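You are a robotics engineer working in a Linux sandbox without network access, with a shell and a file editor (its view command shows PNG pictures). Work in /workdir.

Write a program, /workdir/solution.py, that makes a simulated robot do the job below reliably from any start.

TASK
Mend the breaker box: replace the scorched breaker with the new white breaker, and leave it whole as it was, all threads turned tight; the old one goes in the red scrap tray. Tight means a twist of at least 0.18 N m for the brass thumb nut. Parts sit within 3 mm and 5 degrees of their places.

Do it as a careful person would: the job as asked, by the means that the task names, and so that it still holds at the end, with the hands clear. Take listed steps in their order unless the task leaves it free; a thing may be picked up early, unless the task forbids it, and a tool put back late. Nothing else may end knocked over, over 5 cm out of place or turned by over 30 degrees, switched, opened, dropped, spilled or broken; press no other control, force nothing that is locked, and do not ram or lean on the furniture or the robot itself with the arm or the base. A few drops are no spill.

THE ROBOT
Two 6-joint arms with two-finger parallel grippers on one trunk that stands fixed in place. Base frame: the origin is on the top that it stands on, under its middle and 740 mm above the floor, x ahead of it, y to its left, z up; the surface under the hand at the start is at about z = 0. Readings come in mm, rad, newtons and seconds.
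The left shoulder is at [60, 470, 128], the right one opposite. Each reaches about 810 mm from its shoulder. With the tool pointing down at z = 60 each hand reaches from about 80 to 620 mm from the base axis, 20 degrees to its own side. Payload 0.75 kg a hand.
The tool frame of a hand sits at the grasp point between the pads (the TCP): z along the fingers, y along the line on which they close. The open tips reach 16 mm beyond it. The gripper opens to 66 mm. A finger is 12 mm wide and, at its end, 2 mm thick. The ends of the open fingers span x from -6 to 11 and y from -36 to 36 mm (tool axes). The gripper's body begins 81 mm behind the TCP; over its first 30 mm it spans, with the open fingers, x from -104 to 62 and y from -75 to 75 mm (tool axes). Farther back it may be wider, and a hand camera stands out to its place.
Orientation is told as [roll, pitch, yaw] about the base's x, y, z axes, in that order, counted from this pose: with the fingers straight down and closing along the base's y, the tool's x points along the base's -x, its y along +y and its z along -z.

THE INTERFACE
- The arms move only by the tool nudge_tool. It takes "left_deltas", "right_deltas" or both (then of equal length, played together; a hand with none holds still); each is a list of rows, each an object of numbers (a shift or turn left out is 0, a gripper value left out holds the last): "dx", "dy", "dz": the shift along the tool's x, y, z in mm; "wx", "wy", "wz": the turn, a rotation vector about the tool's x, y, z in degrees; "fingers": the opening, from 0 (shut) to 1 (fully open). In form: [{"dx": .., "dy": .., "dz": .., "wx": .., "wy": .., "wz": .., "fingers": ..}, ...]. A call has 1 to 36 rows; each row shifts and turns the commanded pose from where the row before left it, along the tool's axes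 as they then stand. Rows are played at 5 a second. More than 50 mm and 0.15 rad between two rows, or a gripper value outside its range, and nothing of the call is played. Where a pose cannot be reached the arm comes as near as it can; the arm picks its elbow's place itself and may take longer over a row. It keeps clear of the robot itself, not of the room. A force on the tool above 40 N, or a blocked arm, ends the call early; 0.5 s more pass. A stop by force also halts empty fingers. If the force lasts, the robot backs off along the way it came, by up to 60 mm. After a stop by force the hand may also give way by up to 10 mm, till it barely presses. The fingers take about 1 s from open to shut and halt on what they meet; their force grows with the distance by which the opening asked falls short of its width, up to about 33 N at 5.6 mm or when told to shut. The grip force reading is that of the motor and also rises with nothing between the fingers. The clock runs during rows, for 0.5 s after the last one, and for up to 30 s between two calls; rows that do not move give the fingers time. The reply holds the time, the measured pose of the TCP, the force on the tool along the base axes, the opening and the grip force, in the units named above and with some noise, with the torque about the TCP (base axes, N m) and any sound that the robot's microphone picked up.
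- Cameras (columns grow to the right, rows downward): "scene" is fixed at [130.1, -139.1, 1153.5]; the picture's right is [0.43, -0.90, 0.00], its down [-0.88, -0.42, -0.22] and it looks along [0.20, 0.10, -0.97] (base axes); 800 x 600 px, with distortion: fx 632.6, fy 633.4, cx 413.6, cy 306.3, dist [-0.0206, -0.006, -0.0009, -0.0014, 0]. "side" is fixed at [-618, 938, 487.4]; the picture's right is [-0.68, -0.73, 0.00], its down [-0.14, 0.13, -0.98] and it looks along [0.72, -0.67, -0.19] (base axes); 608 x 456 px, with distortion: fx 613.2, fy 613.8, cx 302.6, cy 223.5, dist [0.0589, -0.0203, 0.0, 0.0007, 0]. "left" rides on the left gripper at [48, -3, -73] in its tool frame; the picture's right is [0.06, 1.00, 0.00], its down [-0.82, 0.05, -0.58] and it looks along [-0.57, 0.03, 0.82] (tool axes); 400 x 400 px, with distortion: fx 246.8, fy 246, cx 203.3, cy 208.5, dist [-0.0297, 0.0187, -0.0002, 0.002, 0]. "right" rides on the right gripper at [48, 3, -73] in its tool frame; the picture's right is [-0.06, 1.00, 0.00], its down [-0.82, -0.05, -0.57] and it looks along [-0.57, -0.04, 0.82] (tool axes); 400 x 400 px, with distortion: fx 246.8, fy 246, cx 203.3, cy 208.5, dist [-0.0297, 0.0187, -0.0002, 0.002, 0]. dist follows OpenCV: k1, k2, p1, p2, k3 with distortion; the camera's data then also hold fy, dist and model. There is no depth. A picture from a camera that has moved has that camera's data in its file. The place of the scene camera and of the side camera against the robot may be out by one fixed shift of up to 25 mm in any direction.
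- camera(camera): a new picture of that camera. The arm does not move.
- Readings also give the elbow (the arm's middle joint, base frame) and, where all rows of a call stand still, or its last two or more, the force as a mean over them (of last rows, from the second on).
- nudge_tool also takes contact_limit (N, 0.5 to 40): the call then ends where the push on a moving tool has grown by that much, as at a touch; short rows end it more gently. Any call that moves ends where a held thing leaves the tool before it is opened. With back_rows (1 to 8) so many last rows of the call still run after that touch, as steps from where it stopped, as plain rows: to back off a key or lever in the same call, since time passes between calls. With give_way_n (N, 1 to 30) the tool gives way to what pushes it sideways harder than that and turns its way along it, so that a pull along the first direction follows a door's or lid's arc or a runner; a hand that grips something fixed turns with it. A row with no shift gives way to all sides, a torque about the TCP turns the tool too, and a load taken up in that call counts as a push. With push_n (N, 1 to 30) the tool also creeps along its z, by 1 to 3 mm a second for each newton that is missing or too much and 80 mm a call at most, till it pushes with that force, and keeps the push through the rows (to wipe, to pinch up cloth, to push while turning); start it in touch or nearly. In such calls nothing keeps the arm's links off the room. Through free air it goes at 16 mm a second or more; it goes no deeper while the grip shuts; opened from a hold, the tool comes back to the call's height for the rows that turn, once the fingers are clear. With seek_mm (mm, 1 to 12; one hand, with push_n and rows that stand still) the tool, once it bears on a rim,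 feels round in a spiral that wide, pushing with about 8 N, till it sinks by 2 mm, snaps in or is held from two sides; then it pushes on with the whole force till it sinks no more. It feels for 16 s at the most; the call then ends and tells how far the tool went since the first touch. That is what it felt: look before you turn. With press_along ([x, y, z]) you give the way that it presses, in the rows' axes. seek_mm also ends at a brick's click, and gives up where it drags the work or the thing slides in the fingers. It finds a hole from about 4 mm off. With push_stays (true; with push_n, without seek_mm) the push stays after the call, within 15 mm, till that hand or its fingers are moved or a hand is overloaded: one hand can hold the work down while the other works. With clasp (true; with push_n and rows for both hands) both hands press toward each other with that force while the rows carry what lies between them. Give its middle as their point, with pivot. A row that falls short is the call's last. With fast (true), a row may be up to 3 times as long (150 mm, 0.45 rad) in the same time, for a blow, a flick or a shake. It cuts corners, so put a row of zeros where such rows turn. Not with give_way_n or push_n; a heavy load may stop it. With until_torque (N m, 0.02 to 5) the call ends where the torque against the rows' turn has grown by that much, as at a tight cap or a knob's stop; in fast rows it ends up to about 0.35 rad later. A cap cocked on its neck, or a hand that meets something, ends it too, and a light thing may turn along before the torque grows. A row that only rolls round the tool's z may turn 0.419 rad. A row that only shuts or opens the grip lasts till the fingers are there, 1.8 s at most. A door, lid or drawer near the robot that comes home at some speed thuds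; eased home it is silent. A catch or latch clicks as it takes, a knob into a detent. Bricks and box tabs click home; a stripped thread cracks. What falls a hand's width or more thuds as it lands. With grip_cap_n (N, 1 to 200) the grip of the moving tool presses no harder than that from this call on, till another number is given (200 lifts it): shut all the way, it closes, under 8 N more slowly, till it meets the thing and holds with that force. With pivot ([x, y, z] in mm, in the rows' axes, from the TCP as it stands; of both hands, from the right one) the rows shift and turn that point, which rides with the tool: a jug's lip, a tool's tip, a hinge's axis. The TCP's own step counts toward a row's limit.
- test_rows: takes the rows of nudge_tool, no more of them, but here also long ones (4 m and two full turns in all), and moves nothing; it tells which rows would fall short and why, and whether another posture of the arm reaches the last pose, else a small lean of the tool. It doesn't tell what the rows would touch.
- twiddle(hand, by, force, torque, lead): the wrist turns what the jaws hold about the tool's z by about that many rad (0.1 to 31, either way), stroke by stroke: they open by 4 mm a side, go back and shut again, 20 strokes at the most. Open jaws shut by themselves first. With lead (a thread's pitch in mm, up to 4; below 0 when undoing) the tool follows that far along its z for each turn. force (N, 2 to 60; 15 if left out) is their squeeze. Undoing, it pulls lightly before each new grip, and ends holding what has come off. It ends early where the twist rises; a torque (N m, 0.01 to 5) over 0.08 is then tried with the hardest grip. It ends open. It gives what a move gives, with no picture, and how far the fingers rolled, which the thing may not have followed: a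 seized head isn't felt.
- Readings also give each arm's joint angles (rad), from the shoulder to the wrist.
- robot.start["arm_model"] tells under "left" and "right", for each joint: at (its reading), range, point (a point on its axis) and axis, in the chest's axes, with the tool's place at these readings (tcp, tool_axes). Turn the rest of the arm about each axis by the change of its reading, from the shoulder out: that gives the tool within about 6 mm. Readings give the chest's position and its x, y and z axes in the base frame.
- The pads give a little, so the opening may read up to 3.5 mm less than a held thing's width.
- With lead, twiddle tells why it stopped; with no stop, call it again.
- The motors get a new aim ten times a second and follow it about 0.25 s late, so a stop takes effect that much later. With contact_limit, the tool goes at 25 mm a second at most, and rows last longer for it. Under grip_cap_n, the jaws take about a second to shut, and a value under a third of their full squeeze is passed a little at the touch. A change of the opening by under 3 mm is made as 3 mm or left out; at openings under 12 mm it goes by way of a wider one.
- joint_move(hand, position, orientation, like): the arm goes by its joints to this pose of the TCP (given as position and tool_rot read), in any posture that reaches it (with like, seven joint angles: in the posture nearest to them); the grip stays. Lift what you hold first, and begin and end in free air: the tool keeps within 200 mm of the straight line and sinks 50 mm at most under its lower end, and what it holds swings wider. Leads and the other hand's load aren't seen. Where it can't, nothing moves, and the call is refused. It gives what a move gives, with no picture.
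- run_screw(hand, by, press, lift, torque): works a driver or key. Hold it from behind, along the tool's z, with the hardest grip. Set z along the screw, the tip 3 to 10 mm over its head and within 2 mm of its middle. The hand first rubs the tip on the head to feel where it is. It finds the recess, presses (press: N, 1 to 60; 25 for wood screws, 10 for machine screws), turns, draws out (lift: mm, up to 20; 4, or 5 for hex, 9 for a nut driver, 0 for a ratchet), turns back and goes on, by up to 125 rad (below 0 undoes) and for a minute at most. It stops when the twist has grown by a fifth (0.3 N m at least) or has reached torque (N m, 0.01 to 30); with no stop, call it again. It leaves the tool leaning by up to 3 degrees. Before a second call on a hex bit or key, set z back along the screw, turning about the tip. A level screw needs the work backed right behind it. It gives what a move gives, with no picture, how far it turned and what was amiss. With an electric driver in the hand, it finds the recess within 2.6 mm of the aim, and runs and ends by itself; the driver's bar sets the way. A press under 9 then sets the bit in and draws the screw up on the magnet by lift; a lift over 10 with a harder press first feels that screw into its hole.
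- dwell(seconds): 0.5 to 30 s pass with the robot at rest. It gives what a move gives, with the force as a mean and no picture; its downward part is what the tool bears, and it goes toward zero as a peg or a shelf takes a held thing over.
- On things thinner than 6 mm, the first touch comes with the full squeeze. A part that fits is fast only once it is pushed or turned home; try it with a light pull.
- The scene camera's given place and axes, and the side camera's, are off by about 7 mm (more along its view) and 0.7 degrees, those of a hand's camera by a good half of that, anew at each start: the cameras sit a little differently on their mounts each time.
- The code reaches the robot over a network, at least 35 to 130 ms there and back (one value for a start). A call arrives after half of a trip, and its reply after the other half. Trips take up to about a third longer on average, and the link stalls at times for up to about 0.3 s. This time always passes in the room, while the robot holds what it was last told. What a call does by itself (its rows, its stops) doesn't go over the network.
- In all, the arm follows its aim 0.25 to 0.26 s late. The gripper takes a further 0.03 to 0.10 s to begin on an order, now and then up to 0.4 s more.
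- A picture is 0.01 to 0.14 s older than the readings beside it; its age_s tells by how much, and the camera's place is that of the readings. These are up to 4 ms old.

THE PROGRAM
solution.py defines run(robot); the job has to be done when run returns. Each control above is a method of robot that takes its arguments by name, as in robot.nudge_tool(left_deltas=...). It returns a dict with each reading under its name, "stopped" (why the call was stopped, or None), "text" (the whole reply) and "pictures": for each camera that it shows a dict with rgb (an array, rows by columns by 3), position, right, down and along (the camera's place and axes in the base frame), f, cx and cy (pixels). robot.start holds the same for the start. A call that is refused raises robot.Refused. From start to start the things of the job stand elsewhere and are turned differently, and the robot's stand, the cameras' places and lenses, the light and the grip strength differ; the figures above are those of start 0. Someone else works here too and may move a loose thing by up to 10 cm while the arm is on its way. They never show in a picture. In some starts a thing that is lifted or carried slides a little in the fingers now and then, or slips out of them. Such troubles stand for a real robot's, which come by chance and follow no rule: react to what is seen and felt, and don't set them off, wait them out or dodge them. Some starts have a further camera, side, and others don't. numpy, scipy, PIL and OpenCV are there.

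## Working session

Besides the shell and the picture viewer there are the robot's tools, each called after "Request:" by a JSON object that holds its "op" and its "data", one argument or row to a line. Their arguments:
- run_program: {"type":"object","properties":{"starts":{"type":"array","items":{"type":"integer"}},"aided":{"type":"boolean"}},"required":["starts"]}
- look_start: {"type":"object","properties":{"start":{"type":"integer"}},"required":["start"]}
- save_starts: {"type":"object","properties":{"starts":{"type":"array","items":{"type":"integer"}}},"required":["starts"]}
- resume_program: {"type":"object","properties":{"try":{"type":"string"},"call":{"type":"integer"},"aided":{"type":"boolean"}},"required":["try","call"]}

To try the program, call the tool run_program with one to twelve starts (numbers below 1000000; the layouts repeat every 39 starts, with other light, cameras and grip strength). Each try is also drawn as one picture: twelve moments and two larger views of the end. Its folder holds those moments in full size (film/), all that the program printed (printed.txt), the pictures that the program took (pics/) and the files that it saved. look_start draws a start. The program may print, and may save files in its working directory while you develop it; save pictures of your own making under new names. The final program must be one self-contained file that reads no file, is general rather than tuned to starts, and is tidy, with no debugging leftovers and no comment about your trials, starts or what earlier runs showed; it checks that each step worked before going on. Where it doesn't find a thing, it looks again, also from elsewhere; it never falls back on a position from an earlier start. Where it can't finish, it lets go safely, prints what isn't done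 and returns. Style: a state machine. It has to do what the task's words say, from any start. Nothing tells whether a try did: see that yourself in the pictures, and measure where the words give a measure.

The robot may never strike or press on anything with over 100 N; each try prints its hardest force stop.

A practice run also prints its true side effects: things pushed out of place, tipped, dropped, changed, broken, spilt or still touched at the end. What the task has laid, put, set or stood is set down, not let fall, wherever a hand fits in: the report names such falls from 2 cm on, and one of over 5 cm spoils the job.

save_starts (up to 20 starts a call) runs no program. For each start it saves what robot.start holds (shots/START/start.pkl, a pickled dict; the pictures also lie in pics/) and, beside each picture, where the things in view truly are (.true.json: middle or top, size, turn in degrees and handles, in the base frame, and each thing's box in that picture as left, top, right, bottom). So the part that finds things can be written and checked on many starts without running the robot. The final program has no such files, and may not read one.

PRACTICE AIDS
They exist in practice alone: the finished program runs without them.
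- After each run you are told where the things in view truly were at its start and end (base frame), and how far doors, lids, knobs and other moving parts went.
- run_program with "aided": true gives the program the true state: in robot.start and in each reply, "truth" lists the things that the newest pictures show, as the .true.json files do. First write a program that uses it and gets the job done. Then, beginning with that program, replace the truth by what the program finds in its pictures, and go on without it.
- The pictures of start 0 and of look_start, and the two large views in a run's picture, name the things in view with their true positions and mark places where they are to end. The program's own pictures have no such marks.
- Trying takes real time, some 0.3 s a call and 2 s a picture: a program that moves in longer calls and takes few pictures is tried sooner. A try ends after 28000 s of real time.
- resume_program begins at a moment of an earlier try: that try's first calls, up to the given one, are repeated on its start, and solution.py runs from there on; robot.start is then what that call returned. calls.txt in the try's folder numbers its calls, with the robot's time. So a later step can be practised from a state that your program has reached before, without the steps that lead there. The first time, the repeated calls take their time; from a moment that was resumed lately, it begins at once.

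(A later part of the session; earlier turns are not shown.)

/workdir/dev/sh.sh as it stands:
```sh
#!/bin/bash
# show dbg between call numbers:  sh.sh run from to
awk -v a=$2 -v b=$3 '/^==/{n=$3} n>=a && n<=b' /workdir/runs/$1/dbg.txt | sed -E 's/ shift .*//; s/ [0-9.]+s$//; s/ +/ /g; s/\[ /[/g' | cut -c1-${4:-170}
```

View /workdir/tmp/a.png

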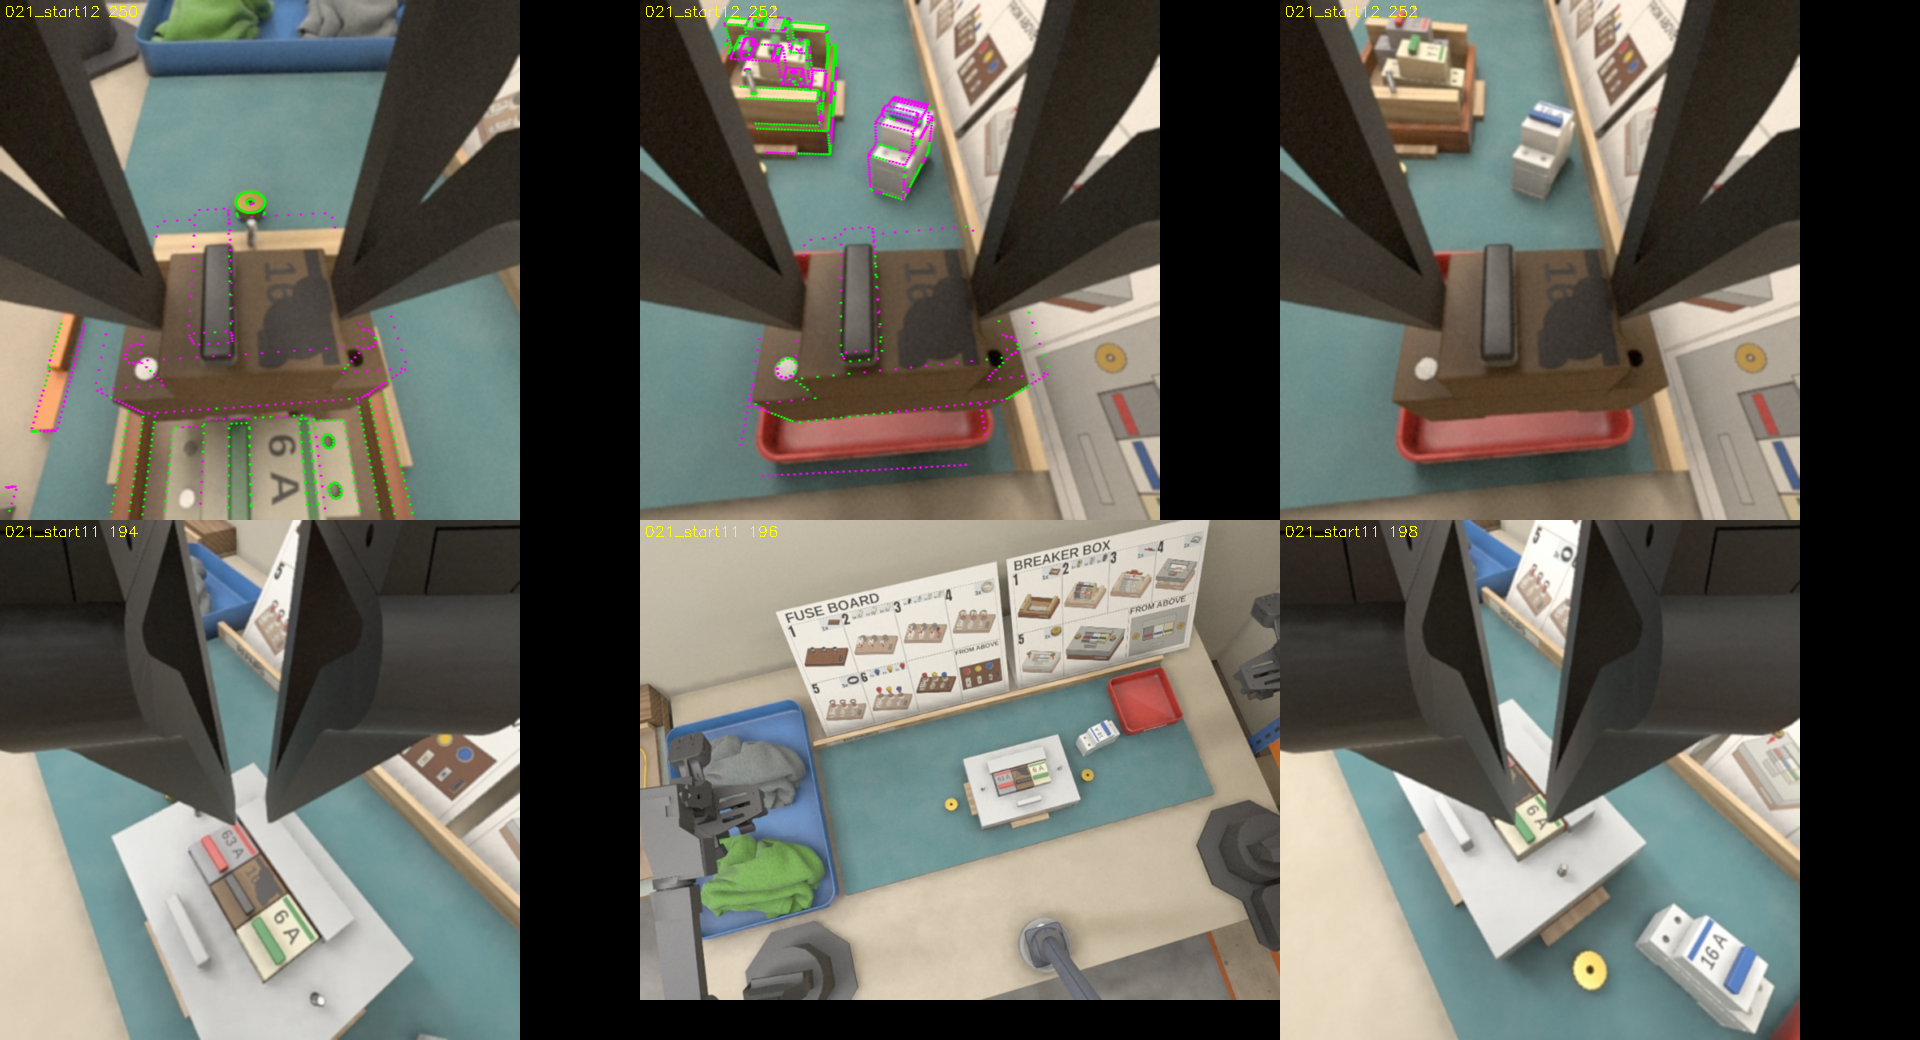

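```bash
cd /workdir && dev/sh.sh 021_start11 507 760 | grep -v " box 0\.[6-9]\|settle\|^ [0-9]* \(new\|scorched\|scrap\)" | sed -n '8,75p' | cut -c1-140
```

```text
 spot [426.5 -367.8 14.7] tilt 0 hand 1
 push 2 {'rows': 10} d [-0.2 -0.1 -6.7] F [1. -0.1 5. ] at [110.5 -320.1 -4.9 -0.2 -0.2 0.1]
 true [([427.0, -366.0, 53.0], -90.0, 0)]
== take:new 538 t 1315.4
 grip right lean 0 True open 58.5 tilt 0 yaw 12
 549 box 0.50 9 [1.4 -2.5 2.3 1.7 0.7 -4.3]
== lift:new 554 t 1332.0
 true [([370.0, -237.0, 68.0], 12.0, 0)]
== insert:new 556 t 1334.0
 sink True 24 [0. 0.4 77.3 -0.1 0.1 -0.1] [0. -0.6 2.1 -0.2 0.3 0. ] [1.6 2.2 1.7]
 true [([317.0, -46.0, 59.0], -90.0, 0)]
== press_home:new 593 t 1367.4
 ! 594 {'heard': 'snap'}
 push 23 d [-0.1 0.2 -2.2] F [-2.3 -2.5 23.4] at [0.6 0.9 -0. 0.9 -0.3 0.3]
 true [([317.0, -46.0, 57.0], -90.0, 0)]
== take:busbar 598 t 1373.2
 grip right lean -12 True open 53.0 tilt 5 yaw -1
 ! 599 {'heard': 'pop'}
 602 box 0.53 423 [0.4 -1.8 -0.6 -0. -0.5 -0.1]
 602 busbar 0.99 74 [-0.5 0.5 -0.2 -0.2 0.6 -0.2] tilt 17
 604 box 0.52 177 [-0. 0.7 0.6 0.3 -0.1 -0.1]
 604 busbar 0.97 76 [0.1 0.2 0.2 0.2 0.1 0.1] tilt 18
 607 busbar 0.97 76 [-0.3 0. 0.1 0. 0. 0.1] tilt 18
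== lift:busbar 608 t 1390.8
 610 busbar 1.00 71 [-0.2 -0.2 0.7 -0.5 0.3 -0.5] tilt 18
 610 box 0.44 121 [0.3 -0.3 1. -0. -0.4 0. ]
 true [([187.0, 0.0, 38.0], -90.0, 17)]
== insert:busbar 610 t 1392.8
 612 busbar 1.00 70 [0.3 -0.1 -0.1 0.3 -0.7 0.2] tilt 1
 614 busbar 0.86 61 [-0.2 0. 0. -0.1 0.5 -0.1] tilt 0
 616 busbar 0.82 59 [-0.3 1. 1.1 -0.4 -2.1 -0.2] tilt 2
 621 busbar 0.73 52 [0.4 -0.9 -1. 0. 1.5 0.1] tilt 1
 621 box 0.59 278 [0.2 -0.4 0.3 -0.1 -0.1 -0.2]
 637 busbar 0.92 33 [-0.2 0.4 0.4 1.2 0.8 -0.4] tilt 2
 sink False 1 [-0.4 0.3 13.4 0.4 -0.5 0.2] [-0.6 0.2 13. 0.3 -0.5 0.2] [1.4 -2.8 14.5]
 ! 646 {'the right tool went since the first touch': [0.3, 3.3, 1.0]}
 push 6 {'seek_mm': 2} d [-0.2 3.6 0.9] F [1.6 3.1 11.1] at [-1.3 2.9 13.9 -1.2 0.4 1.7]
 sink False 3 [-1.3 2.9 13.9 -1.2 0.4 1.7] [6.2 0.4 10.4 1.1 -0.8 -0.7] [5. 4.4 20. ]
## Trouble: the busbar does not go into its place.
 true [([348.0, -44.0, 85.0], -89.0, 3)]
== recover:busbar 650 t 1450.1
 true [([342.0, -49.0, 94.0], -88.0, 1)]
== insert:busbar 652 t 1453.2
 654 busbar 0.72 49 [0.2 0.8 0.7 1.8 0.3 -0.4] tilt 2
 654 box 0.58 337 [-0.2 -0.3 -0.9 -0.2 0.4 0. ]
 656 busbar 0.59 40 [-1.7 1.2 1.9 -0.1 -0.8 -0. ] tilt 1
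 660 busbar 0.90 62 [1.6 -1.4 -2.1 0.7 1.5 0.6] tilt 2
 671 busbar 0.88 29 [-0.2 -0.3 0.2 0.2 -0.1 0.3] tilt 1
 671 box 0.58 284 [-0.3 0.1 -0.1 0.1 -0.2 0. ]
 675 busbar 0.96 26 [-0.4 -0.3 0.3 0. 0.3 0.3] tilt 0
 675 box 0.59 278 [0. -0.1 0.1 -0. -0. 0.1]
 sink True 5 [-0.3 0.1 12.2 0.1 0.1 0.5] [-1.1 0.4 2.9 0.5 0.4 -0.1] [-1.6 -2.4 2.5]
 true [([347.0, -46.0, 74.0], -90.0, 1)]
== press_home:busbar 685 t 1488.3
 ! 686 {'heard': 'snap'}
 push 23 d [0.8 0.3 -3.6] F [-2.9 -2.6 25.8] at [0.2 1.2 -0.8 1.3 -0.4 0. ]
 687 busbar 1.00 14 [-0.5 -0.2 0.3 -0.6 2.1 0.9] tilt 2
 687 box 0.46 178 [-0. 0.6 -0.5 0.2 -0.3 -0.2]
 ! 689 {'heard': 'pop'}
 690 box 0.48 219 [0.1 -0.1 -0.2 -0.1 0.2 0.3]
 690 busbar 1.00 23 [-0.2 -0.7 0.3 -0.2 1.3 1.3] tilt 1
 true [([348.0, -46.0, 70.0], -90.0, 0)]
== take:cover 690 t 1495.9
 grip right lean 0 True open 23.0 tilt 1 yaw 89
 ! 691 {'heard': 'snap'}
 694 cover 0.90 256 [1.7 1. -0.2 0.5 -1.7 0.4]
 696 cover 0.76 163 [0.5 0. 0. 0.1 -0.4 0.1]
 700 cover 0.75 121 [-0.4 -0.1 -0.2 0. 0.3 0. ]
```

```bash
cd /workdir && dev/sh.sh 021_start38 225 725 | grep -v " box 0\.[6-9]\|settle\|^ [0-9]* \(new\|scorched\|scrap\)\|recover" | cut -c1-130 | awk '!/true/ || $0!=p {print} /true/{p=$0}' | head -110
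```

```text
== take:busbar 231 t 387.8
 grip right lean -8 True open 53.0 tilt 8 yaw -0
== lift:busbar 247 t 405.7
 ! 248 {'heard': 'pop'}
 250 busbar 0.87 58 [-0. -0.7 -1.3 0.1 -0.7 0. ] tilt 1
 true [([349.0, -46.0, 111.0], -90.0, 2)]
== park:busbar 250 t 408.9
 spot [181.1 -6.4 0. ] tilt 6 hand 1
 252 busbar 0.99 66 [-0.2 -0. 0.1 0.2 0.8 0.1] tilt 7
 254 busbar 0.83 86 [4. 0.3 0.2 -0.1 -24.2 -0. ] tilt 18
 push 2 {'rows': 10} d [0.8 1.4 -0.9] F [-3. -4.4 4.8] at [-166.2 42.3 -49.1 0.1 5.1 -0.4]
 push 2 d [1.1 1.6 -0.2] F [-5.9 -7.3 5.3] at [-165.1 43.9 -49.3 -0.1 5.2 -0.8]
 265 box 0.47 149 [0.8 1.6 -1.3 -0.5 -0.9 -0.8]
 265 busbar 0.99 93 [-4.6 -0.8 -4. 0.3 25. 1.5] tilt 30
 true [([186.0, -4.0, 13.0], -90.0, 29)]
== take:busbar 265 t 434.7
 grip right lean 8 True open 53.0 tilt 22 yaw -179
 269 busbar 0.95 76 [-2.4 0.8 0.5 -0.2 8.3 0.3] tilt 38
 271 busbar 0.33 14 [6.7 -7.5 -2. -0.1 -1.8 0.5] tilt 37
## Trouble: the busbar is not where it was.
== search:busbar 274 t 452.8
 276 detect busbar 0.98 123 (array([184.9, -5.3, 16.2]), 0, 3) [([186.0, -4.0, 13.0], -90.0, 29)]
 278 detect busbar 0.99 124 (array([184.6, -5.4, 17.1]), 0, 4) [([186.0, -4.0, 13.0], -90.0, 29)]
== take:scorched 278 t 462.2
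 grip right lean 0 True open 58.5 tilt 0 yaw 90
== lift:scorched 298 t 484.2
 ! 299 {'heard': 'pop'}
 true [([314.0, -47.0, 132.0], -91.0, 1)]
== scrap:scorched 301 t 488.6
 spot [429. -362.6 16. ] tilt 0 hand 1
 spot [428.9 -362.5 15.4] tilt 0 hand 1
 push 2 {'rows': 10} d [1.5 0.2 -7.1] F [0.6 -1. 1.1] at [112.8 -315. -2.6 0.3 0.3 -0.3]
 true [([430.0, -362.0, 53.0], -89.0, 0)]
== take:new 315 t 509.9
 grip right lean -12 True open 58.5 tilt 13 yaw 27
== lift:new 329 t 524.7
 true [([476.0, -200.0, 67.0], 28.0, 0)]
== insert:new 331 t 526.7
 ! 409 {'heard': 'pop'}
 ! 411 {'heard': 'snap'}
 sink True 53 [0.4 -0.5 76.3 0.5 -0.5 0.1] [3.1 2.6 5. 0.2 0.2 -0.2] [3.6 4.1 3.1]
 true [([320.0, -43.0, 61.0], -90.0, 0)]
== press_home:new 416 t 598.9
 ! 417 {'heard': 'snap'}
 push 23 d [-2.6 -1. -5.1] F [-4.6 -6.8 22.6] at [0.7 2.4 -0.1 0.9 -0. -0. ]
 true [([318.0, -44.0, 57.0], -90.0, 0)]
== take:busbar 421 t 605.5
 grip right lean -8 True open 53.0 tilt 8 yaw 0
 425 box 0.55 247 [-0.5 -0.7 0.8 0.6 -0.3 0.1]
 425 busbar 0.89 85 [-4.9 -0.5 -3.1 3.2 29.9 0.9] tilt 31
== take:busbar 426 t 616.5
 grip right lean -36 False open 53.0 tilt 5 yaw -0
 430 busbar 0.96 92 [-0.8 -0.1 0.2 0.2 0.8 0.3] tilt 32
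 432 busbar 0.90 88 [0.1 -0. -0. 0.3 0.1 0.4] tilt 32
 435 box 0.56 165 [-0.2 0.1 0.5 -0.3 -0.5 0. ]
 435 busbar 0.82 80 [-0.8 -0.2 0.5 -0.3 0.7 -0.3] tilt 33
== lift:busbar 440 t 635.9
 442 busbar 0.84 62 [-0.1 -0.8 -0.4 -0.4 0.1 -0.6] tilt 33
 442 box 0.56 191 [0.5 -0.2 -0.7 0.4 0.7 -0.2]
 true [([186.0, -3.0, 35.0], -90.0, 31)]
== park:busbar 442 t 637.9
 spot [181.1 -6.4 0. ] tilt 6 hand 30
 444 busbar 0.97 73 [-0.1 -0.2 0. 0.3 0.5 0.4] tilt 7
 446 busbar 0.99 75 [-0.1 -0.2 0.1 0.2 0.3 0.4] tilt 6
 push 2 {'rows': 10} d [-0.4 1.1 -7.4] F [-1.1 0.8 7.4] at [-167.3 42.5 -55.6 0.6 5.3 0.9]
 push 2 d [0.8 1. 0. ] F [-3. -4. 8.5] at [-166.5 43.5 -55.6 0.5 5.3 1.3]
 458 busbar 0.35 33 [-2.4 0.1 0.7 -0.4 17.2 -0.9] tilt 23
## Trouble: the busbar is not where it was.
 true [([186.0, 0.0, 13.0], -90.0, 24)]
== search:busbar 461 t 670.7
 463 detect busbar 0.88 110 (array([184.7, -2.7, 15.7]), 0, 2) [([186.0, 0.0, 13.0], -90.0, 24)]
 465 detect busbar 0.95 118 (array([184.5, -2.4, 16.6]), 0, 3) [([186.0, 0.0, 13.0], -90.0, 24)]
== take:busbar 465 t 680.0
 grip right lean -8 True open 53.0 tilt 7 yaw 180
 469 busbar 0.94 116 [-4.4 1.6 -0.5 2.3 29.7 0.6] tilt 28
== take:busbar 470 t 692.7
 grip right lean 4 True open 53.0 tilt 24 yaw 180
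 474 busbar 0.67 33 [15.1 0.6 -0.4 -0.1 -21.5 0.5] tilt 6
== take:busbar 475 t 698.7
## Trouble: the busbar cannot be gripped as it lies.
== search:busbar 478 t 703.9
 480 detect busbar 0.90 112 (array([184.8, -2.5, 15.4]), 0, 2) [([186.0, 0.0, 13.0], -90.0, 24)]
 482 detect busbar 0.98 122 (array([184.6, -2.4, 15.9]), 0, 3) [([186.0, 0.0, 13.0], -90.0, 24)]
== take:busbar 482 t 711.9
 grip right lean -8 True open 53.0 tilt 7 yaw 180
 486 busbar 0.95 117 [-4.1 1.3 0.2 0.1 29.3 0.7] tilt 28
== take:busbar 487 t 723.0
 grip right lean 8 True open 53.0 tilt 20 yaw -180
 491 busbar 0.83 79 [-2.6 1.1 1.3 0.2 8.4 0.9] tilt 36
 493 busbar 0.09 6 [-6. 0.3 1.8 -0. -0.4 0.7] tilt 36
## Trouble: the busbar is not where it was.
== search:busbar 496 t 735.1
 500 detect busbar 0.98 123 (array([184.8, -2.8, 15. ]), 0, 3) [([186.0, 0.0, 13.0], -90.0, 24)]
 502 detect busbar 0.89 111 (array([184.6, -2.3, 16.2]), 0, 3) [([186.0, 0.0, 13.0], -90.0, 24)]
== take:busbar 502 t 753.9
 grip right lean -8 True open 53.0 tilt 7 yaw -180
 508 busbar 0.97 117 [-4.4 0.2 0.2 -1.5 29.2 -1. ] tilt 27
== take:busbar 509 t 775.9
 grip right lean 4 True open 53.0 tilt 23 yaw 180
 513 busbar 0.02 2 [-3.6 11.2 0.9 0.1 1. 0.7] tilt 28
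## Trouble: the busbar is not where it was.
== search:busbar 516 t 785.6
 518 detect busbar 0.98 123 (array([184.5, -2.5, 16.3]), 0, 3) [([186.0, 0.0, 13.0], -90.0, 24)]
 520 detect busbar 0.98 121 (array([184.6, -2.5, 16.3]), 0, 3) [([186.0, 0.0, 13.0], -90.0, 24)]
== take:busbar 520 t 794.4
 grip right lean -8 True open 53.0 tilt 7 yaw 180
 524 busbar 0.96 118 [-4.4 1.6 -0.6 1.1 29. 0.6] tilt 27
== take:busbar 525 t 805.3
 grip right lean 8 True open 53.0 tilt 19 yaw -180
 529 busbar 0.93 115 [-2.8 0.9 1.2 0.4 9.1 0.7] tilt 36
```

```bash
cd /workdir; ls; ls dev dev/old; wc -l dev/*.py; cat dev/bx.sh; cat dev/head.py dev/geom.py
```

```text
__pycache__
dev
pics
runs
shots
solution.py
start0
tmp
dev:
bx.sh
dv.py
geom.py
hand.py
head.py
job.py
lg.py
mont.py
old
parts.py
sh.sh
sub.py
tr.sh
vis.py
xl.py

dev/old:
ba.py
dv.py
e1.py
e2.py
e3.py
e4.py
e5.py
fing.py
geom.py
hand.py
hand_020.py
harness.py
head.py
job.py
job0.py
job_020.py
kin0.py
lg.py
lib0.py
mont.py
parts.py
parts_020.py
pm.py
rec.py
vis.py
vis_020.py
xl.py
   59 dev/dv.py
  103 dev/geom.py
  362 dev/hand.py
   16 dev/head.py
  539 dev/job.py
   10 dev/lg.py
   13 dev/mont.py
  291 dev/parts.py
   13 dev/sub.py
  365 dev/vis.py
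  111 dev/xl.py
 1882 total
#!/bin/bash
# dev build:  [X=extra.py] bx.sh [run state[#k] [then]]
cd /workdir; (cat dev/head.py dev/geom.py; echo; echo; cat dev/vis.py; echo; echo; cat dev/hand.py; echo; echo; cat dev/parts.py; echo; echo; cat dev/job.py dev/xl.py; python3 - $1 $2 $3 <<'Q'
import sys,pickle,base64
a=sys.argv[1:]
if a:
    nm,_,k=a[1].partition('#')
    m=[m for m in pickle.load(open('runs/%s/marks.pkl'%a[0],'rb')) if m[0]==nm][int(k or 0)]
    print('RESUME=%r'%base64.b64encode(pickle.dumps((m[0].split(':')[0],)+m[1:]))); print('THEN=%r'%(a[2] if len(a)>2 else None)); print('resume',a[0],'call',m[1],file=sys.stderr)
else: print('RESUME=None')
Q
[ -n "$X" ] && cat $X) > solution.py; python3 -m py_compile solution.py
"""Replace the scorched breaker in the breaker box.

The thumb nuts, the cover and the busbar come off and are parked, the scorched breaker goes into the scrap tray, and
the box is built up again round the new breaker.  The arms are soft, so every close move is corrected by the hand's
camera, which fits edge models of the parts to its pictures.  The state machine is the class Job at the end.
"""
import collections
import functools
import itertools
import math

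import cv2
import numpy as np
from scipy.optimize import least_squares
from scipy.spatial.transform import Rotation

# --------------------------------------------------------------------------
# Poses are 4 x 4 matrices in mm.  A twist is [shift, rotation vector].
# --------------------------------------------------------------------------
TOOL_DOWN = np.diag([-1.0, 1.0, -1.0])
inv = np.linalg.inv


def pose(place=(0, 0, 0), axes=None):
    T = np.eye(4)
    T[:3, 3] = place
    if axes is not None:
        T[:3, :3] = axes
    return T


def turn(vector):
    return Rotation.from_rotvec(vector).as_matrix()


def turn_vector(axes):
    return Rotation.from_matrix(axes).as_rotvec()


def turned(x=0.0, y=0.0, z=0.0):
    """A pure turn, by a rotation vector in degrees."""
    return pose(axes=turn(np.radians((x, y, z))))


def flat(x, y, z, yaw=0.0):
    """Pose of a level thing; yaw in degrees."""
    return pose((x, y, z)) @ turned(z=yaw)


def hand_pose(x, y, z, yaw):
    """Tool pose with the fingers down."""
    return flat(x, y, z, yaw) @ pose(axes=TOOL_DOWN)


def apply(T, points):
    return np.asarray(points, float) @ T[:3, :3].T + T[:3, 3]


def from_twist(v):
    return pose(v[:3], turn(v[3:]))


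def to_twist(T):
    return np.r_[T[:3, 3], turn_vector(T[:3, :3])]


def raised(T, height):
    return pose((0, 0, height)) @ T


def backed(T, distance):
    """A tool pose drawn back along its fingers."""
    return T @ pose((0, 0, -distance))


def swung(T, point, vector):
    """T turned about a point by a rotation vector, both in the frame that T is given in."""
    return pose(point, turn(vector)) @ pose(-np.asarray(point, float)) @ T


def yaw_of(T):
    return math.degrees(math.atan2(T[1, 0] - T[0, 1], T[0, 0] + T[1, 1]))


def hand_yaw(T):
    return yaw_of(T @ pose(axes=TOOL_DOWN))


def tilt_of(T):
    return math.degrees(math.acos(np.clip(T[2, 2], -1, 1)))


def hand_tilt(T):
    return 180 - tilt_of(T)


def apart(one, other):
    """Distance and angle in degrees between two poses."""
    twist = to_twist(inv(one) @ other)
    return np.linalg.norm(twist[:3]), math.degrees(np.linalg.norm(twist[3:]))


def wrap(degrees):
    return (degrees + 180) % 360 - 180


def spread(shift, angle):
    """Standard deviations of a twist, from mm and degrees."""
    return np.r_[np.broadcast_to(shift, 3), np.radians(np.broadcast_to(angle, 3))]


def unit(vectors):
    return vectors / np.maximum(np.linalg.norm(vectors, axis=-1, keepdims=True), 1e-9)


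def lattice(*ranges):
    return np.array(list(itertools.product(*ranges)), float)
```

```bash
cd /workdir; cat dev/hand.py
```

```text
# --------------------------------------------------------------------------
# Moving: a hand with soft joints whose readings are corrected by its camera.
# --------------------------------------------------------------------------
FULL_OPENING = 66.0
FINGER_EDGES = (((8.4, 1.9, 15.9), (13.4, 12.7, -8.8), 14),      # outline of one finger; y from its pad
                ((8.4, -0.1, 15.9), (-1.4, -0.1, 15.9), 6),
                ((-1.4, -0.1, 15.9), (-22.1, 5.7, -40.8), 22))
FINGER_HULL = np.array([(9.6, -1, 17), (-3, -1, 17), (-28, 6, -50), (-28, 60, -50), (19, 60, -50), (19, 28, -32)])
HAND_BODY = lattice(np.linspace(-104, 62, 12), np.linspace(-75, 75, 11), (-74, -111))    # with a margin
MOUNTS = {"left": pose((48, -3, -73), turn((-0.4902, -0.4611, 1.4598))),
          "right": pose((48, 3, -73), turn((-0.4691, -0.4983, 1.5745)))}
JOINTS = [0, 1, 3, 4, 5, 6]
JOINT_PLAY = np.radians([0.15, 0.8, 0.55, 0.14, 0.3, 0.2])       # how far a joint trails its aim, at first guess
JOINT_JERK = np.radians([0.05, 0.14, 0.12, 0.07, 0.12, 0.14])    # scatter of a step that goes on the same way
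JOINT_STILL = np.radians([0.015, 0.03, 0.03, 0.05, 0.04, 0.08])  # smaller steps are left out
JOINT_PACE = np.array([0.06, 0.06, 0.08, 0.12, 0.12, 0.13])      # rad a row through free air
ELBOW_ROOM = 30.0                                                # how far an elbow may stand out beyond its shoulder
CRUISE = 106.0                                                   # nothing on the table is this tall
BLOCKED = 27.0                                                   # N, more than the joints' friction makes
STILL = {"dx": 0.0}


class Trouble(Exception):
    """A step did not work."""


def hand_points(opening):
    """Points on the fingers and the body of a hand, in its tool frame."""
    tip, root = lattice((-3, 3, 9), (0, 3), (16,)), lattice((-40, -8, 25), (0, 42), (-80,))
    finger = np.linspace(tip, root, 25).reshape(-1, 3) + (0, opening / 2, 0)
    return np.vstack([finger, finger * (1, -1, 1), HAND_BODY])


class Kinematics:
    def __init__(self, start, side):
        model, chest = start["arm_model"][side], pose(start["chest position"], np.array(start["chest axes"]).T)
        self.at, self.range = np.array(model["at"])[JOINTS], np.array(model["range"])[JOINTS]
        self.points = apply(chest, model["point"])[JOINTS]
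        self.axes = unit(np.array(model["axis"])[JOINTS] @ chest[:3, :3].T)
        self.tool = chest @ pose(model["tcp"], Rotation.from_matrix(np.array(model["tool_axes"]).T).as_matrix())
        self.shoulder = self.points[1]
        self.mirror = np.sign(self.axes[0, 2])                   # the sense of the first and the last joint

    def forward(self, angles):
        """The tool's pose, its slope by each joint, and the elbow's place."""
        T, axes, points = np.eye(4), [], []
        for axis, point, spin in zip(self.axes, self.points, turn(self.axes * (angles - self.at)[:, None])):
            axes.append(T[:3, :3] @ axis)
            points.append(apply(T, point))
            T = T @ pose(point - spin @ point, spin)
        T = T @ self.tool
        return T, np.hstack([np.cross(axes, T[:3, 3] - np.array(points)), axes]).T, points[2]

    def inverse(self, goal, angles):
        """Joint angles near the given ones for a tool pose, or None."""
        for _ in range(40):
            T, slope, _ = self.forward(angles)
            miss = np.r_[goal[:3, 3] - T[:3, 3], turn_vector(goal[:3, :3] @ T[:3, :3].T)]
            if np.abs(miss / spread(0.01, 0.002)).max() < 1:
                return angles
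            step = np.linalg.lstsq(slope, miss, rcond=None)[0]
            angles = angles + step * min(1.0, 0.35 / np.abs(step).max())
        return None

    def allows(self, angles, margin=0.03):
        return (angles is not None and (angles > self.range[:, 0] + margin).all() and (angles < self.range[:, 1] - margin).all()
                and abs(self.forward(angles)[2][1]) < abs(self.shoulder[1]) + ELBOW_ROOM)


class Hand:
    def __init__(self, robot, side):
        self.robot, self.side = robot, side
        self.arm = Kinematics(robot.start, side)
        self.mount = MOUNTS[side]
        self.shift, self.tilt = np.zeros(3), np.eye(3)       # true pose against the read one
        self.width_offset = 0.0
        self.sag, self.play = np.zeros(6), JOINT_PLAY.copy()  # aim less angle is the sag plus or less the play
        self.lag_doubt = np.array([np.diag([play, 0.3 * play]) ** 2 for play in JOINT_PLAY])
        self.going = np.zeros(6)                             # the way each joint went last; 0 amid its play
        self.load, self.grip, self.grasp = None, None, None  # the part held, how, and its pose in the tool frame
        self.read(robot.start)
        self.aim = self.angles.copy()

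    def read(self, reply):
        self.reply = reply
        axes = Rotation.from_euler("xyz", reply[self.side + "_tool_rot"]).as_matrix() @ TOOL_DOWN
        self.reading = pose(reply[self.side + "_position"], axes)
        rounded = np.array(reply[self.side + "_joint angles"])[JOINTS]
        exact = self.arm.inverse(self.reading, rounded)
        self.angles = rounded if exact is None else exact
        self.width = reply[self.side + "_grip_width"] + self.width_offset
        self.force = np.array(reply[self.side + "_contact_force"])
        self.twist = reply[self.side + "_wrist_torque"][2]

    @property
    def pose(self):
        return self.as_true(self.reading)

    @property
    def wrist(self):
        """The roll of the wrist in degrees, clockwise as seen from above."""
        return self.arm.mirror * math.degrees(self.angles[5])

    @property
    def carried(self):
        return [] if self.load is None else [(self.load.solid, self.pose @ self.grasp)]

    def holds(self):
        return abs(self.width + 1.5 - self.grip.width) < 4

    def as_true(self, T):
        return pose(T[:3, 3] + self.shift, self.tilt @ T[:3, :3])

    def as_read(self, T):
        return pose(T[:3, 3] - self.shift, self.tilt.T @ T[:3, :3])

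    def correct(self, true_pose):
        self.shift = true_pose[:3, 3] - self.reading[:3, 3]
        self.tilt = turn(turn_vector(true_pose[:3, :3] @ self.reading[:3, :3].T))

    # ---- planning ----

    def distance(self, point):
        return np.linalg.norm((point - self.arm.shoulder)[:2])

    def posture(self, goal, near=None):
        """The joint angles with the elbow up that give a true pose, or None."""
        goal = self.as_read(goal)
        if near is None:
            heading = math.atan2(*(goal[:3, 3] - self.arm.shoulder)[1::-1])
            roll = math.radians(wrap(math.degrees(heading) - hand_yaw(goal)))
            near = np.array([self.arm.mirror * heading, 0.3, 1.5, 0.0, 1.35, self.arm.mirror * roll])
        angles = self.arm.inverse(goal, near)
        return angles if self.arm.allows(angles) else None

    def reach(self, goal, near=None, most=30):
        """The goal with the fingers leant, from or toward the shoulder, as little as the arm asks, and its posture."""
        axis = np.cross(unit((goal[:3, 3] - self.arm.shoulder) * (1, 1, 0)), (0, 0, 1))
        for lean in np.radians(sorted(range(-most, most + 1, 2), key=abs)):
            leant = swung(goal, goal[:3, 3], lean * axis)
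            angles = self.posture(leant, near)
            if angles is not None and angles[2] > 0.4:
                return leant, angles
        raise Trouble("the %s hand cannot reach %s" % (self.side, goal[:3, 3].round()))

    def reaches(self, goal, most=0):
        try:
            return self.reach(goal, most=most) is not None
        except Trouble:
            return False

    def way_to(self, goal, step, angle_step=5.5):
        """Joint angles along the straight way to a true pose, turning round the side that the wrist allows."""
        goal, start = self.as_read(goal), self.reading
        spin = turn_vector(goal[:3, :3] @ start[:3, :3].T)
        line = goal[:3, 3] - start[:3, 3]
        size = np.linalg.norm(spin)
        for spin in (spin, spin * (1 - 2 * math.pi / size)) if size > 0.5 else (spin,):
            count = max(1, math.ceil(np.linalg.norm(line) / step), math.ceil(np.degrees(np.linalg.norm(spin)) / angle_step))
            way = [self.angles]
            for part in np.arange(1, count + 1) / count:
                way.append(self.arm.inverse(pose(start[:3, 3] + part * line, turn(part * spin) @ start[:3, :3]), way[-1]))
                if not self.arm.allows(way[-1]):
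                    break
            else:
                return way[1:]
        return None

    # ---- moving ----

    def call(self, rows, **options):
        """Play rows; returns why they stopped early, or None."""
        self.read(self.robot.nudge_tool(**{self.side + "_deltas": rows}, **options))
        stop = self.reply["stopped"] or next((key for key in self.reply if "out of reach" in key), None)
        if stop or "push_n" in options:
            self.aim, self.going = self.slack(), np.zeros(6)
        return stop

    def slack(self):
        """The aim that leaves each joint amid its play."""
        return self.angles + self.sag

    def rows_to(self, aim):
        def rows_for(change):
            twist = to_twist(change)
            if np.linalg.norm(twist[:3]) > 48 or np.linalg.norm(twist[3:]) > 0.145:
                half = from_twist(twist / 2)
                return rows_for(half) + rows_for(inv(half) @ change)
            return [dict(zip(("dx", "dy", "dz", "wx", "wy", "wz"), np.r_[twist[:3], np.degrees(twist[3:])].tolist()))]

        before, self.aim = self.aim, aim
        return rows_for(inv(self.arm.forward(before)[0]) @ self.arm.forward(aim)[0])

    def follow(self, way, rest=0, free=True, **options):
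        """Pass through joint angles, each joint's aim leading by its play."""
        if way is None:
            raise Trouble("the %s hand cannot reach its goal" % self.side)
        before, at, going, rows = self.angles, self.angles, np.zeros(6), []
        for angles in way:
            moving = np.abs(angles - at) > JOINT_STILL
            going, at = np.where(moving, np.sign(angles - at), going), np.where(moving, angles, at)
            rows += self.rows_to(np.where(moving, angles + self.sag + going * self.play, self.aim))
        self.going = np.where(going == 0, self.going, going)
        rows += [STILL] * rest
        for first in range(0, len(rows), 36):
            stop = self.call(rows[first:first + 36], **options)
            if stop:
                raise Trouble("the %s hand was stopped: %s" % (self.side, stop))
        if free:
            self.learn_play(going, self.angles - before)

    def learn_play(self, going, gone):
        """A Kalman step on the sag and the play of each joint that was told to go."""
        self.lag_doubt[:, 0, 0] += ((0.1 + 2.5 * np.abs(gone).max()) * JOINT_PLAY) ** 2
        self.lag_doubt[:, 1, 1] += (0.04 * JOINT_PLAY) ** 2
        for j in np.flatnonzero(going):
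            way, doubt = going[j], self.lag_doubt[j]
            surprise = self.aim[j] - self.angles[j] - self.sag[j] - way * self.play[j]
            if -0.003 < gone[j] * way < JOINT_STILL[j]:
                surprise = way * max(way * surprise + JOINT_JERK[j], 0.0)
            linked = doubt @ (1, way)
            gain = linked / (linked @ (1, way) + JOINT_JERK[j] ** 2)
            self.sag[j] += gain[0] * surprise
            self.play[j] = np.clip(self.play[j] + gain[1] * surprise, 0.4 * JOINT_PLAY[j], 1.8 * JOINT_PLAY[j])
            doubt -= np.outer(gain, linked)

    def move(self, goal, step=30.0, **options):
        """Go straight to a true pose."""
        self.follow(self.way_to(goal, step), **options)

    def travel(self, goal, **options):
        """Rise, and go over all things on the table to a goal or to above it, all joints turning evenly."""
        points = hand_points(self.width)
        if self.load is not None:
            points = np.vstack([points, apply(self.grasp, self.load.shell)])

        def lack(T):
            return max(0.0, CRUISE - apply(T, points)[:, 2].min())

        way = [self.angles]
        for height in np.arange(lack(self.pose), 0, -20)[::-1]:
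            way.append(self.reach(raised(self.pose, height), way[-1])[1])
        end = self.reach(raised(goal, lack(goal)))[1]
        for angles in np.linspace(way[-1], end, math.ceil(np.abs((end - way[-1]) / JOINT_PACE).max()) + 1)[1:]:
            T = self.as_true(self.arm.forward(angles)[0])
            way.append(self.reach(raised(T, lack(T)), angles)[1] if lack(T) > 2 else angles)
        self.follow(way, **options)

    def miss(self, goal, point=(0, 0, 0)):
        """The twist that would bring a point of the tool to where the goal has it."""
        now = self.pose
        return np.r_[apply(goal, point) - apply(now, point), turn_vector(goal[:3, :3] @ now[:3, :3].T)]

    def adjust(self, goal, limits, point=(0, 0, 0), **options):
        """One small move toward a goal, by those joints that bring more than they scatter."""
        slope = self.arm.forward(self.angles)[1]
        slope[:3] += np.cross(slope[3:].T, self.pose[:3, :3] @ point).T
        slope, miss = slope / limits[:, None], self.miss(goal, point) / limits

        def plan(used):
            step = np.linalg.lstsq(slope * used, miss, rcond=1e-7)[0] * used
            scatter = np.where(step * self.going > 0, JOINT_JERK, JOINT_JERK + 0.15 * JOINT_PLAY) * used
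            return ((miss - slope @ step) ** 2).sum() + ((slope * scatter) ** 2).sum(), step

        step = min(map(plan, np.array(list(itertools.product((0, 1), repeat=6)))[1:]), key=lambda each: each[0])[1]
        self.follow([self.angles + step * min(1.0, 0.12 / np.abs(step).max())], **options)

    def settle(self, goal, across=1.0, height=2.0, angle=0.8, point=(0, 0, 0)):
        """Adjust until the hand is within these limits of the goal; they widen if that takes long."""
        limits = spread((across, across, height), angle)
        for tries in range(16):
            miss = self.miss(goal, point) / limits
            if max(np.hypot(*miss[:2]), abs(miss[2]), np.linalg.norm(miss[3:])) <= 1 + 0.012 * tries ** 2:
                return
            if np.linalg.norm(self.force) > BLOCKED:
                break
            self.adjust(goal, limits, point)
        raise Trouble("the %s hand does not get to its goal" % self.side)

    def push(self, force, way=(0, 0, -1), rows=8, **options):
        """Creep along a way, in the base frame, till the hand pushes with this force."""
        self.call([STILL] * rows, push_n=force, press_along=(way @ self.pose[:3, :3]).tolist(), **options)

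    def fingers_row(self, opening):
        return {"fingers": opening / FULL_OPENING}

    def roll_rows(self, degrees, step=23.5):
        """Rows that turn the wrist alone; above 0 is clockwise as seen from above."""
        count = max(1, math.ceil(abs(degrees) / step))
        self.aim[5] += self.arm.mirror * math.radians(degrees)
        self.going[5] = self.arm.mirror * np.sign(degrees)
        return [{"wz": degrees / count}] * count

    def relax_rows(self):
        """Rows that take the strain off the joints, so that a jolt moves none of them."""
        self.going = np.zeros(6)
        return self.rows_to(self.slack())

    def open(self, opening):
        self.load = None
        self.call([self.fingers_row(min(opening, FULL_OPENING)), STILL])

    def shut(self, force):
        self.call(self.relax_rows() + [self.fingers_row(0), STILL], grip_cap_n=force)

    # ---- its camera ----

    def look(self):
        view = View(self.robot.camera(camera=self.side)["pictures"][self.side], self.pose @ self.mount)
        finger = FINGER_HULL + (0, self.width / 2, 0)
        view.free[view.shadow([apply(self.pose, finger * (1, side, 1)) for side in (-1, 1)])] = 0
        return view

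    def find_camera(self):
        """Fit the camera's place on the hand to the outline of the fingers at three openings; tells whether it fits."""
        shots = []
        for opening in (18.0, 42.0, FULL_OPENING):
            self.open(opening)
            self.call([STILL])
            shots.append((View(self.robot.camera(camera=self.side)["pictures"][self.side]), self.width - self.width_offset))
        parts = [np.linspace(0.15, 0.9, count)[:, None] for *_, count in FINGER_EDGES]
        line = np.vstack([np.add(a, part * np.subtract(b, a)) for (a, b, _), part in zip(FINGER_EDGES, parts)])
        along = np.vstack([np.tile(unit(np.subtract(b, a)), (count, 1)) for a, b, count in FINGER_EDGES])

        def both(points, width=0.0):
            return np.vstack([(points + (0, width / 2, 0)) * (1, side, 1) for side in (-1, 1)])

        def outline(view, width, v):
            view.camera = pose(v[:3] + MOUNTS[self.side][:3, 3], turn(v[3:6]) @ MOUNTS[self.side][:3, :3])
            pixels, normals = view.normals(both(line, width + v[6]), both(along))
            inside = view.project(both(np.tile((-3.0, 10.0, -10.0), (len(line), 1)), width))
            return pixels, normals * np.sign(((pixels - inside) * normals).sum(1, keepdims=True))

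        def misses(v):
            return np.concatenate([((outline(*shot, v)[0] - found) * normals).sum(1)
                                   for shot, (found, normals) in zip(shots, edges)])

        doubt, v = np.r_[spread(4.0, 0.25), 0.4], np.zeros(7)
        grid = np.stack(np.meshgrid(*[np.arange(-15, 15.1, 1.5)] * 3), -1).reshape(-1, 1, 3)
        score = 0.0
        for view, width in shots:
            normals = outline(view, width, v)[1]
            pixels = view.project((both(line, width) - grid).reshape(-1, 3)).reshape(len(grid), -1, 2)
            rise = view.colours_at(pixels + 4 * normals).max(2) - view.colours_at(pixels - 4 * normals).max(2)
            score = score + np.clip(rise, -20, 60).sum(1)
        v[:3] = grid[score.argmax(), 0]
        for reach in (7, 4, 2):
            edges = []
            for view, width in shots:
                pixels, normals = outline(view, width, v)
                offsets, steps = view.steps(pixels, normals, reach)[:2]
                rise = np.maximum(steps.mean(2), 0)
                weight = rise ** 4 * (np.abs(offsets - offsets[rise.argmax(1), None]) < 2.1) + 1e-9
                edges.append((pixels + normals * ((weight @ offsets) / weight.sum(1))[:, None], normals))
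            v = least_squares(lambda v: np.r_[np.arcsinh(misses(v) / 0.4), 0.5 * v / doubt], v, x_scale=doubt).x
        if (np.abs(misses(v)) < 0.7).mean() < 0.7:
            return False
        outline(*shots[0], v)
        self.mount, self.width_offset = shots[0][0].camera, v[6]
        return True
```

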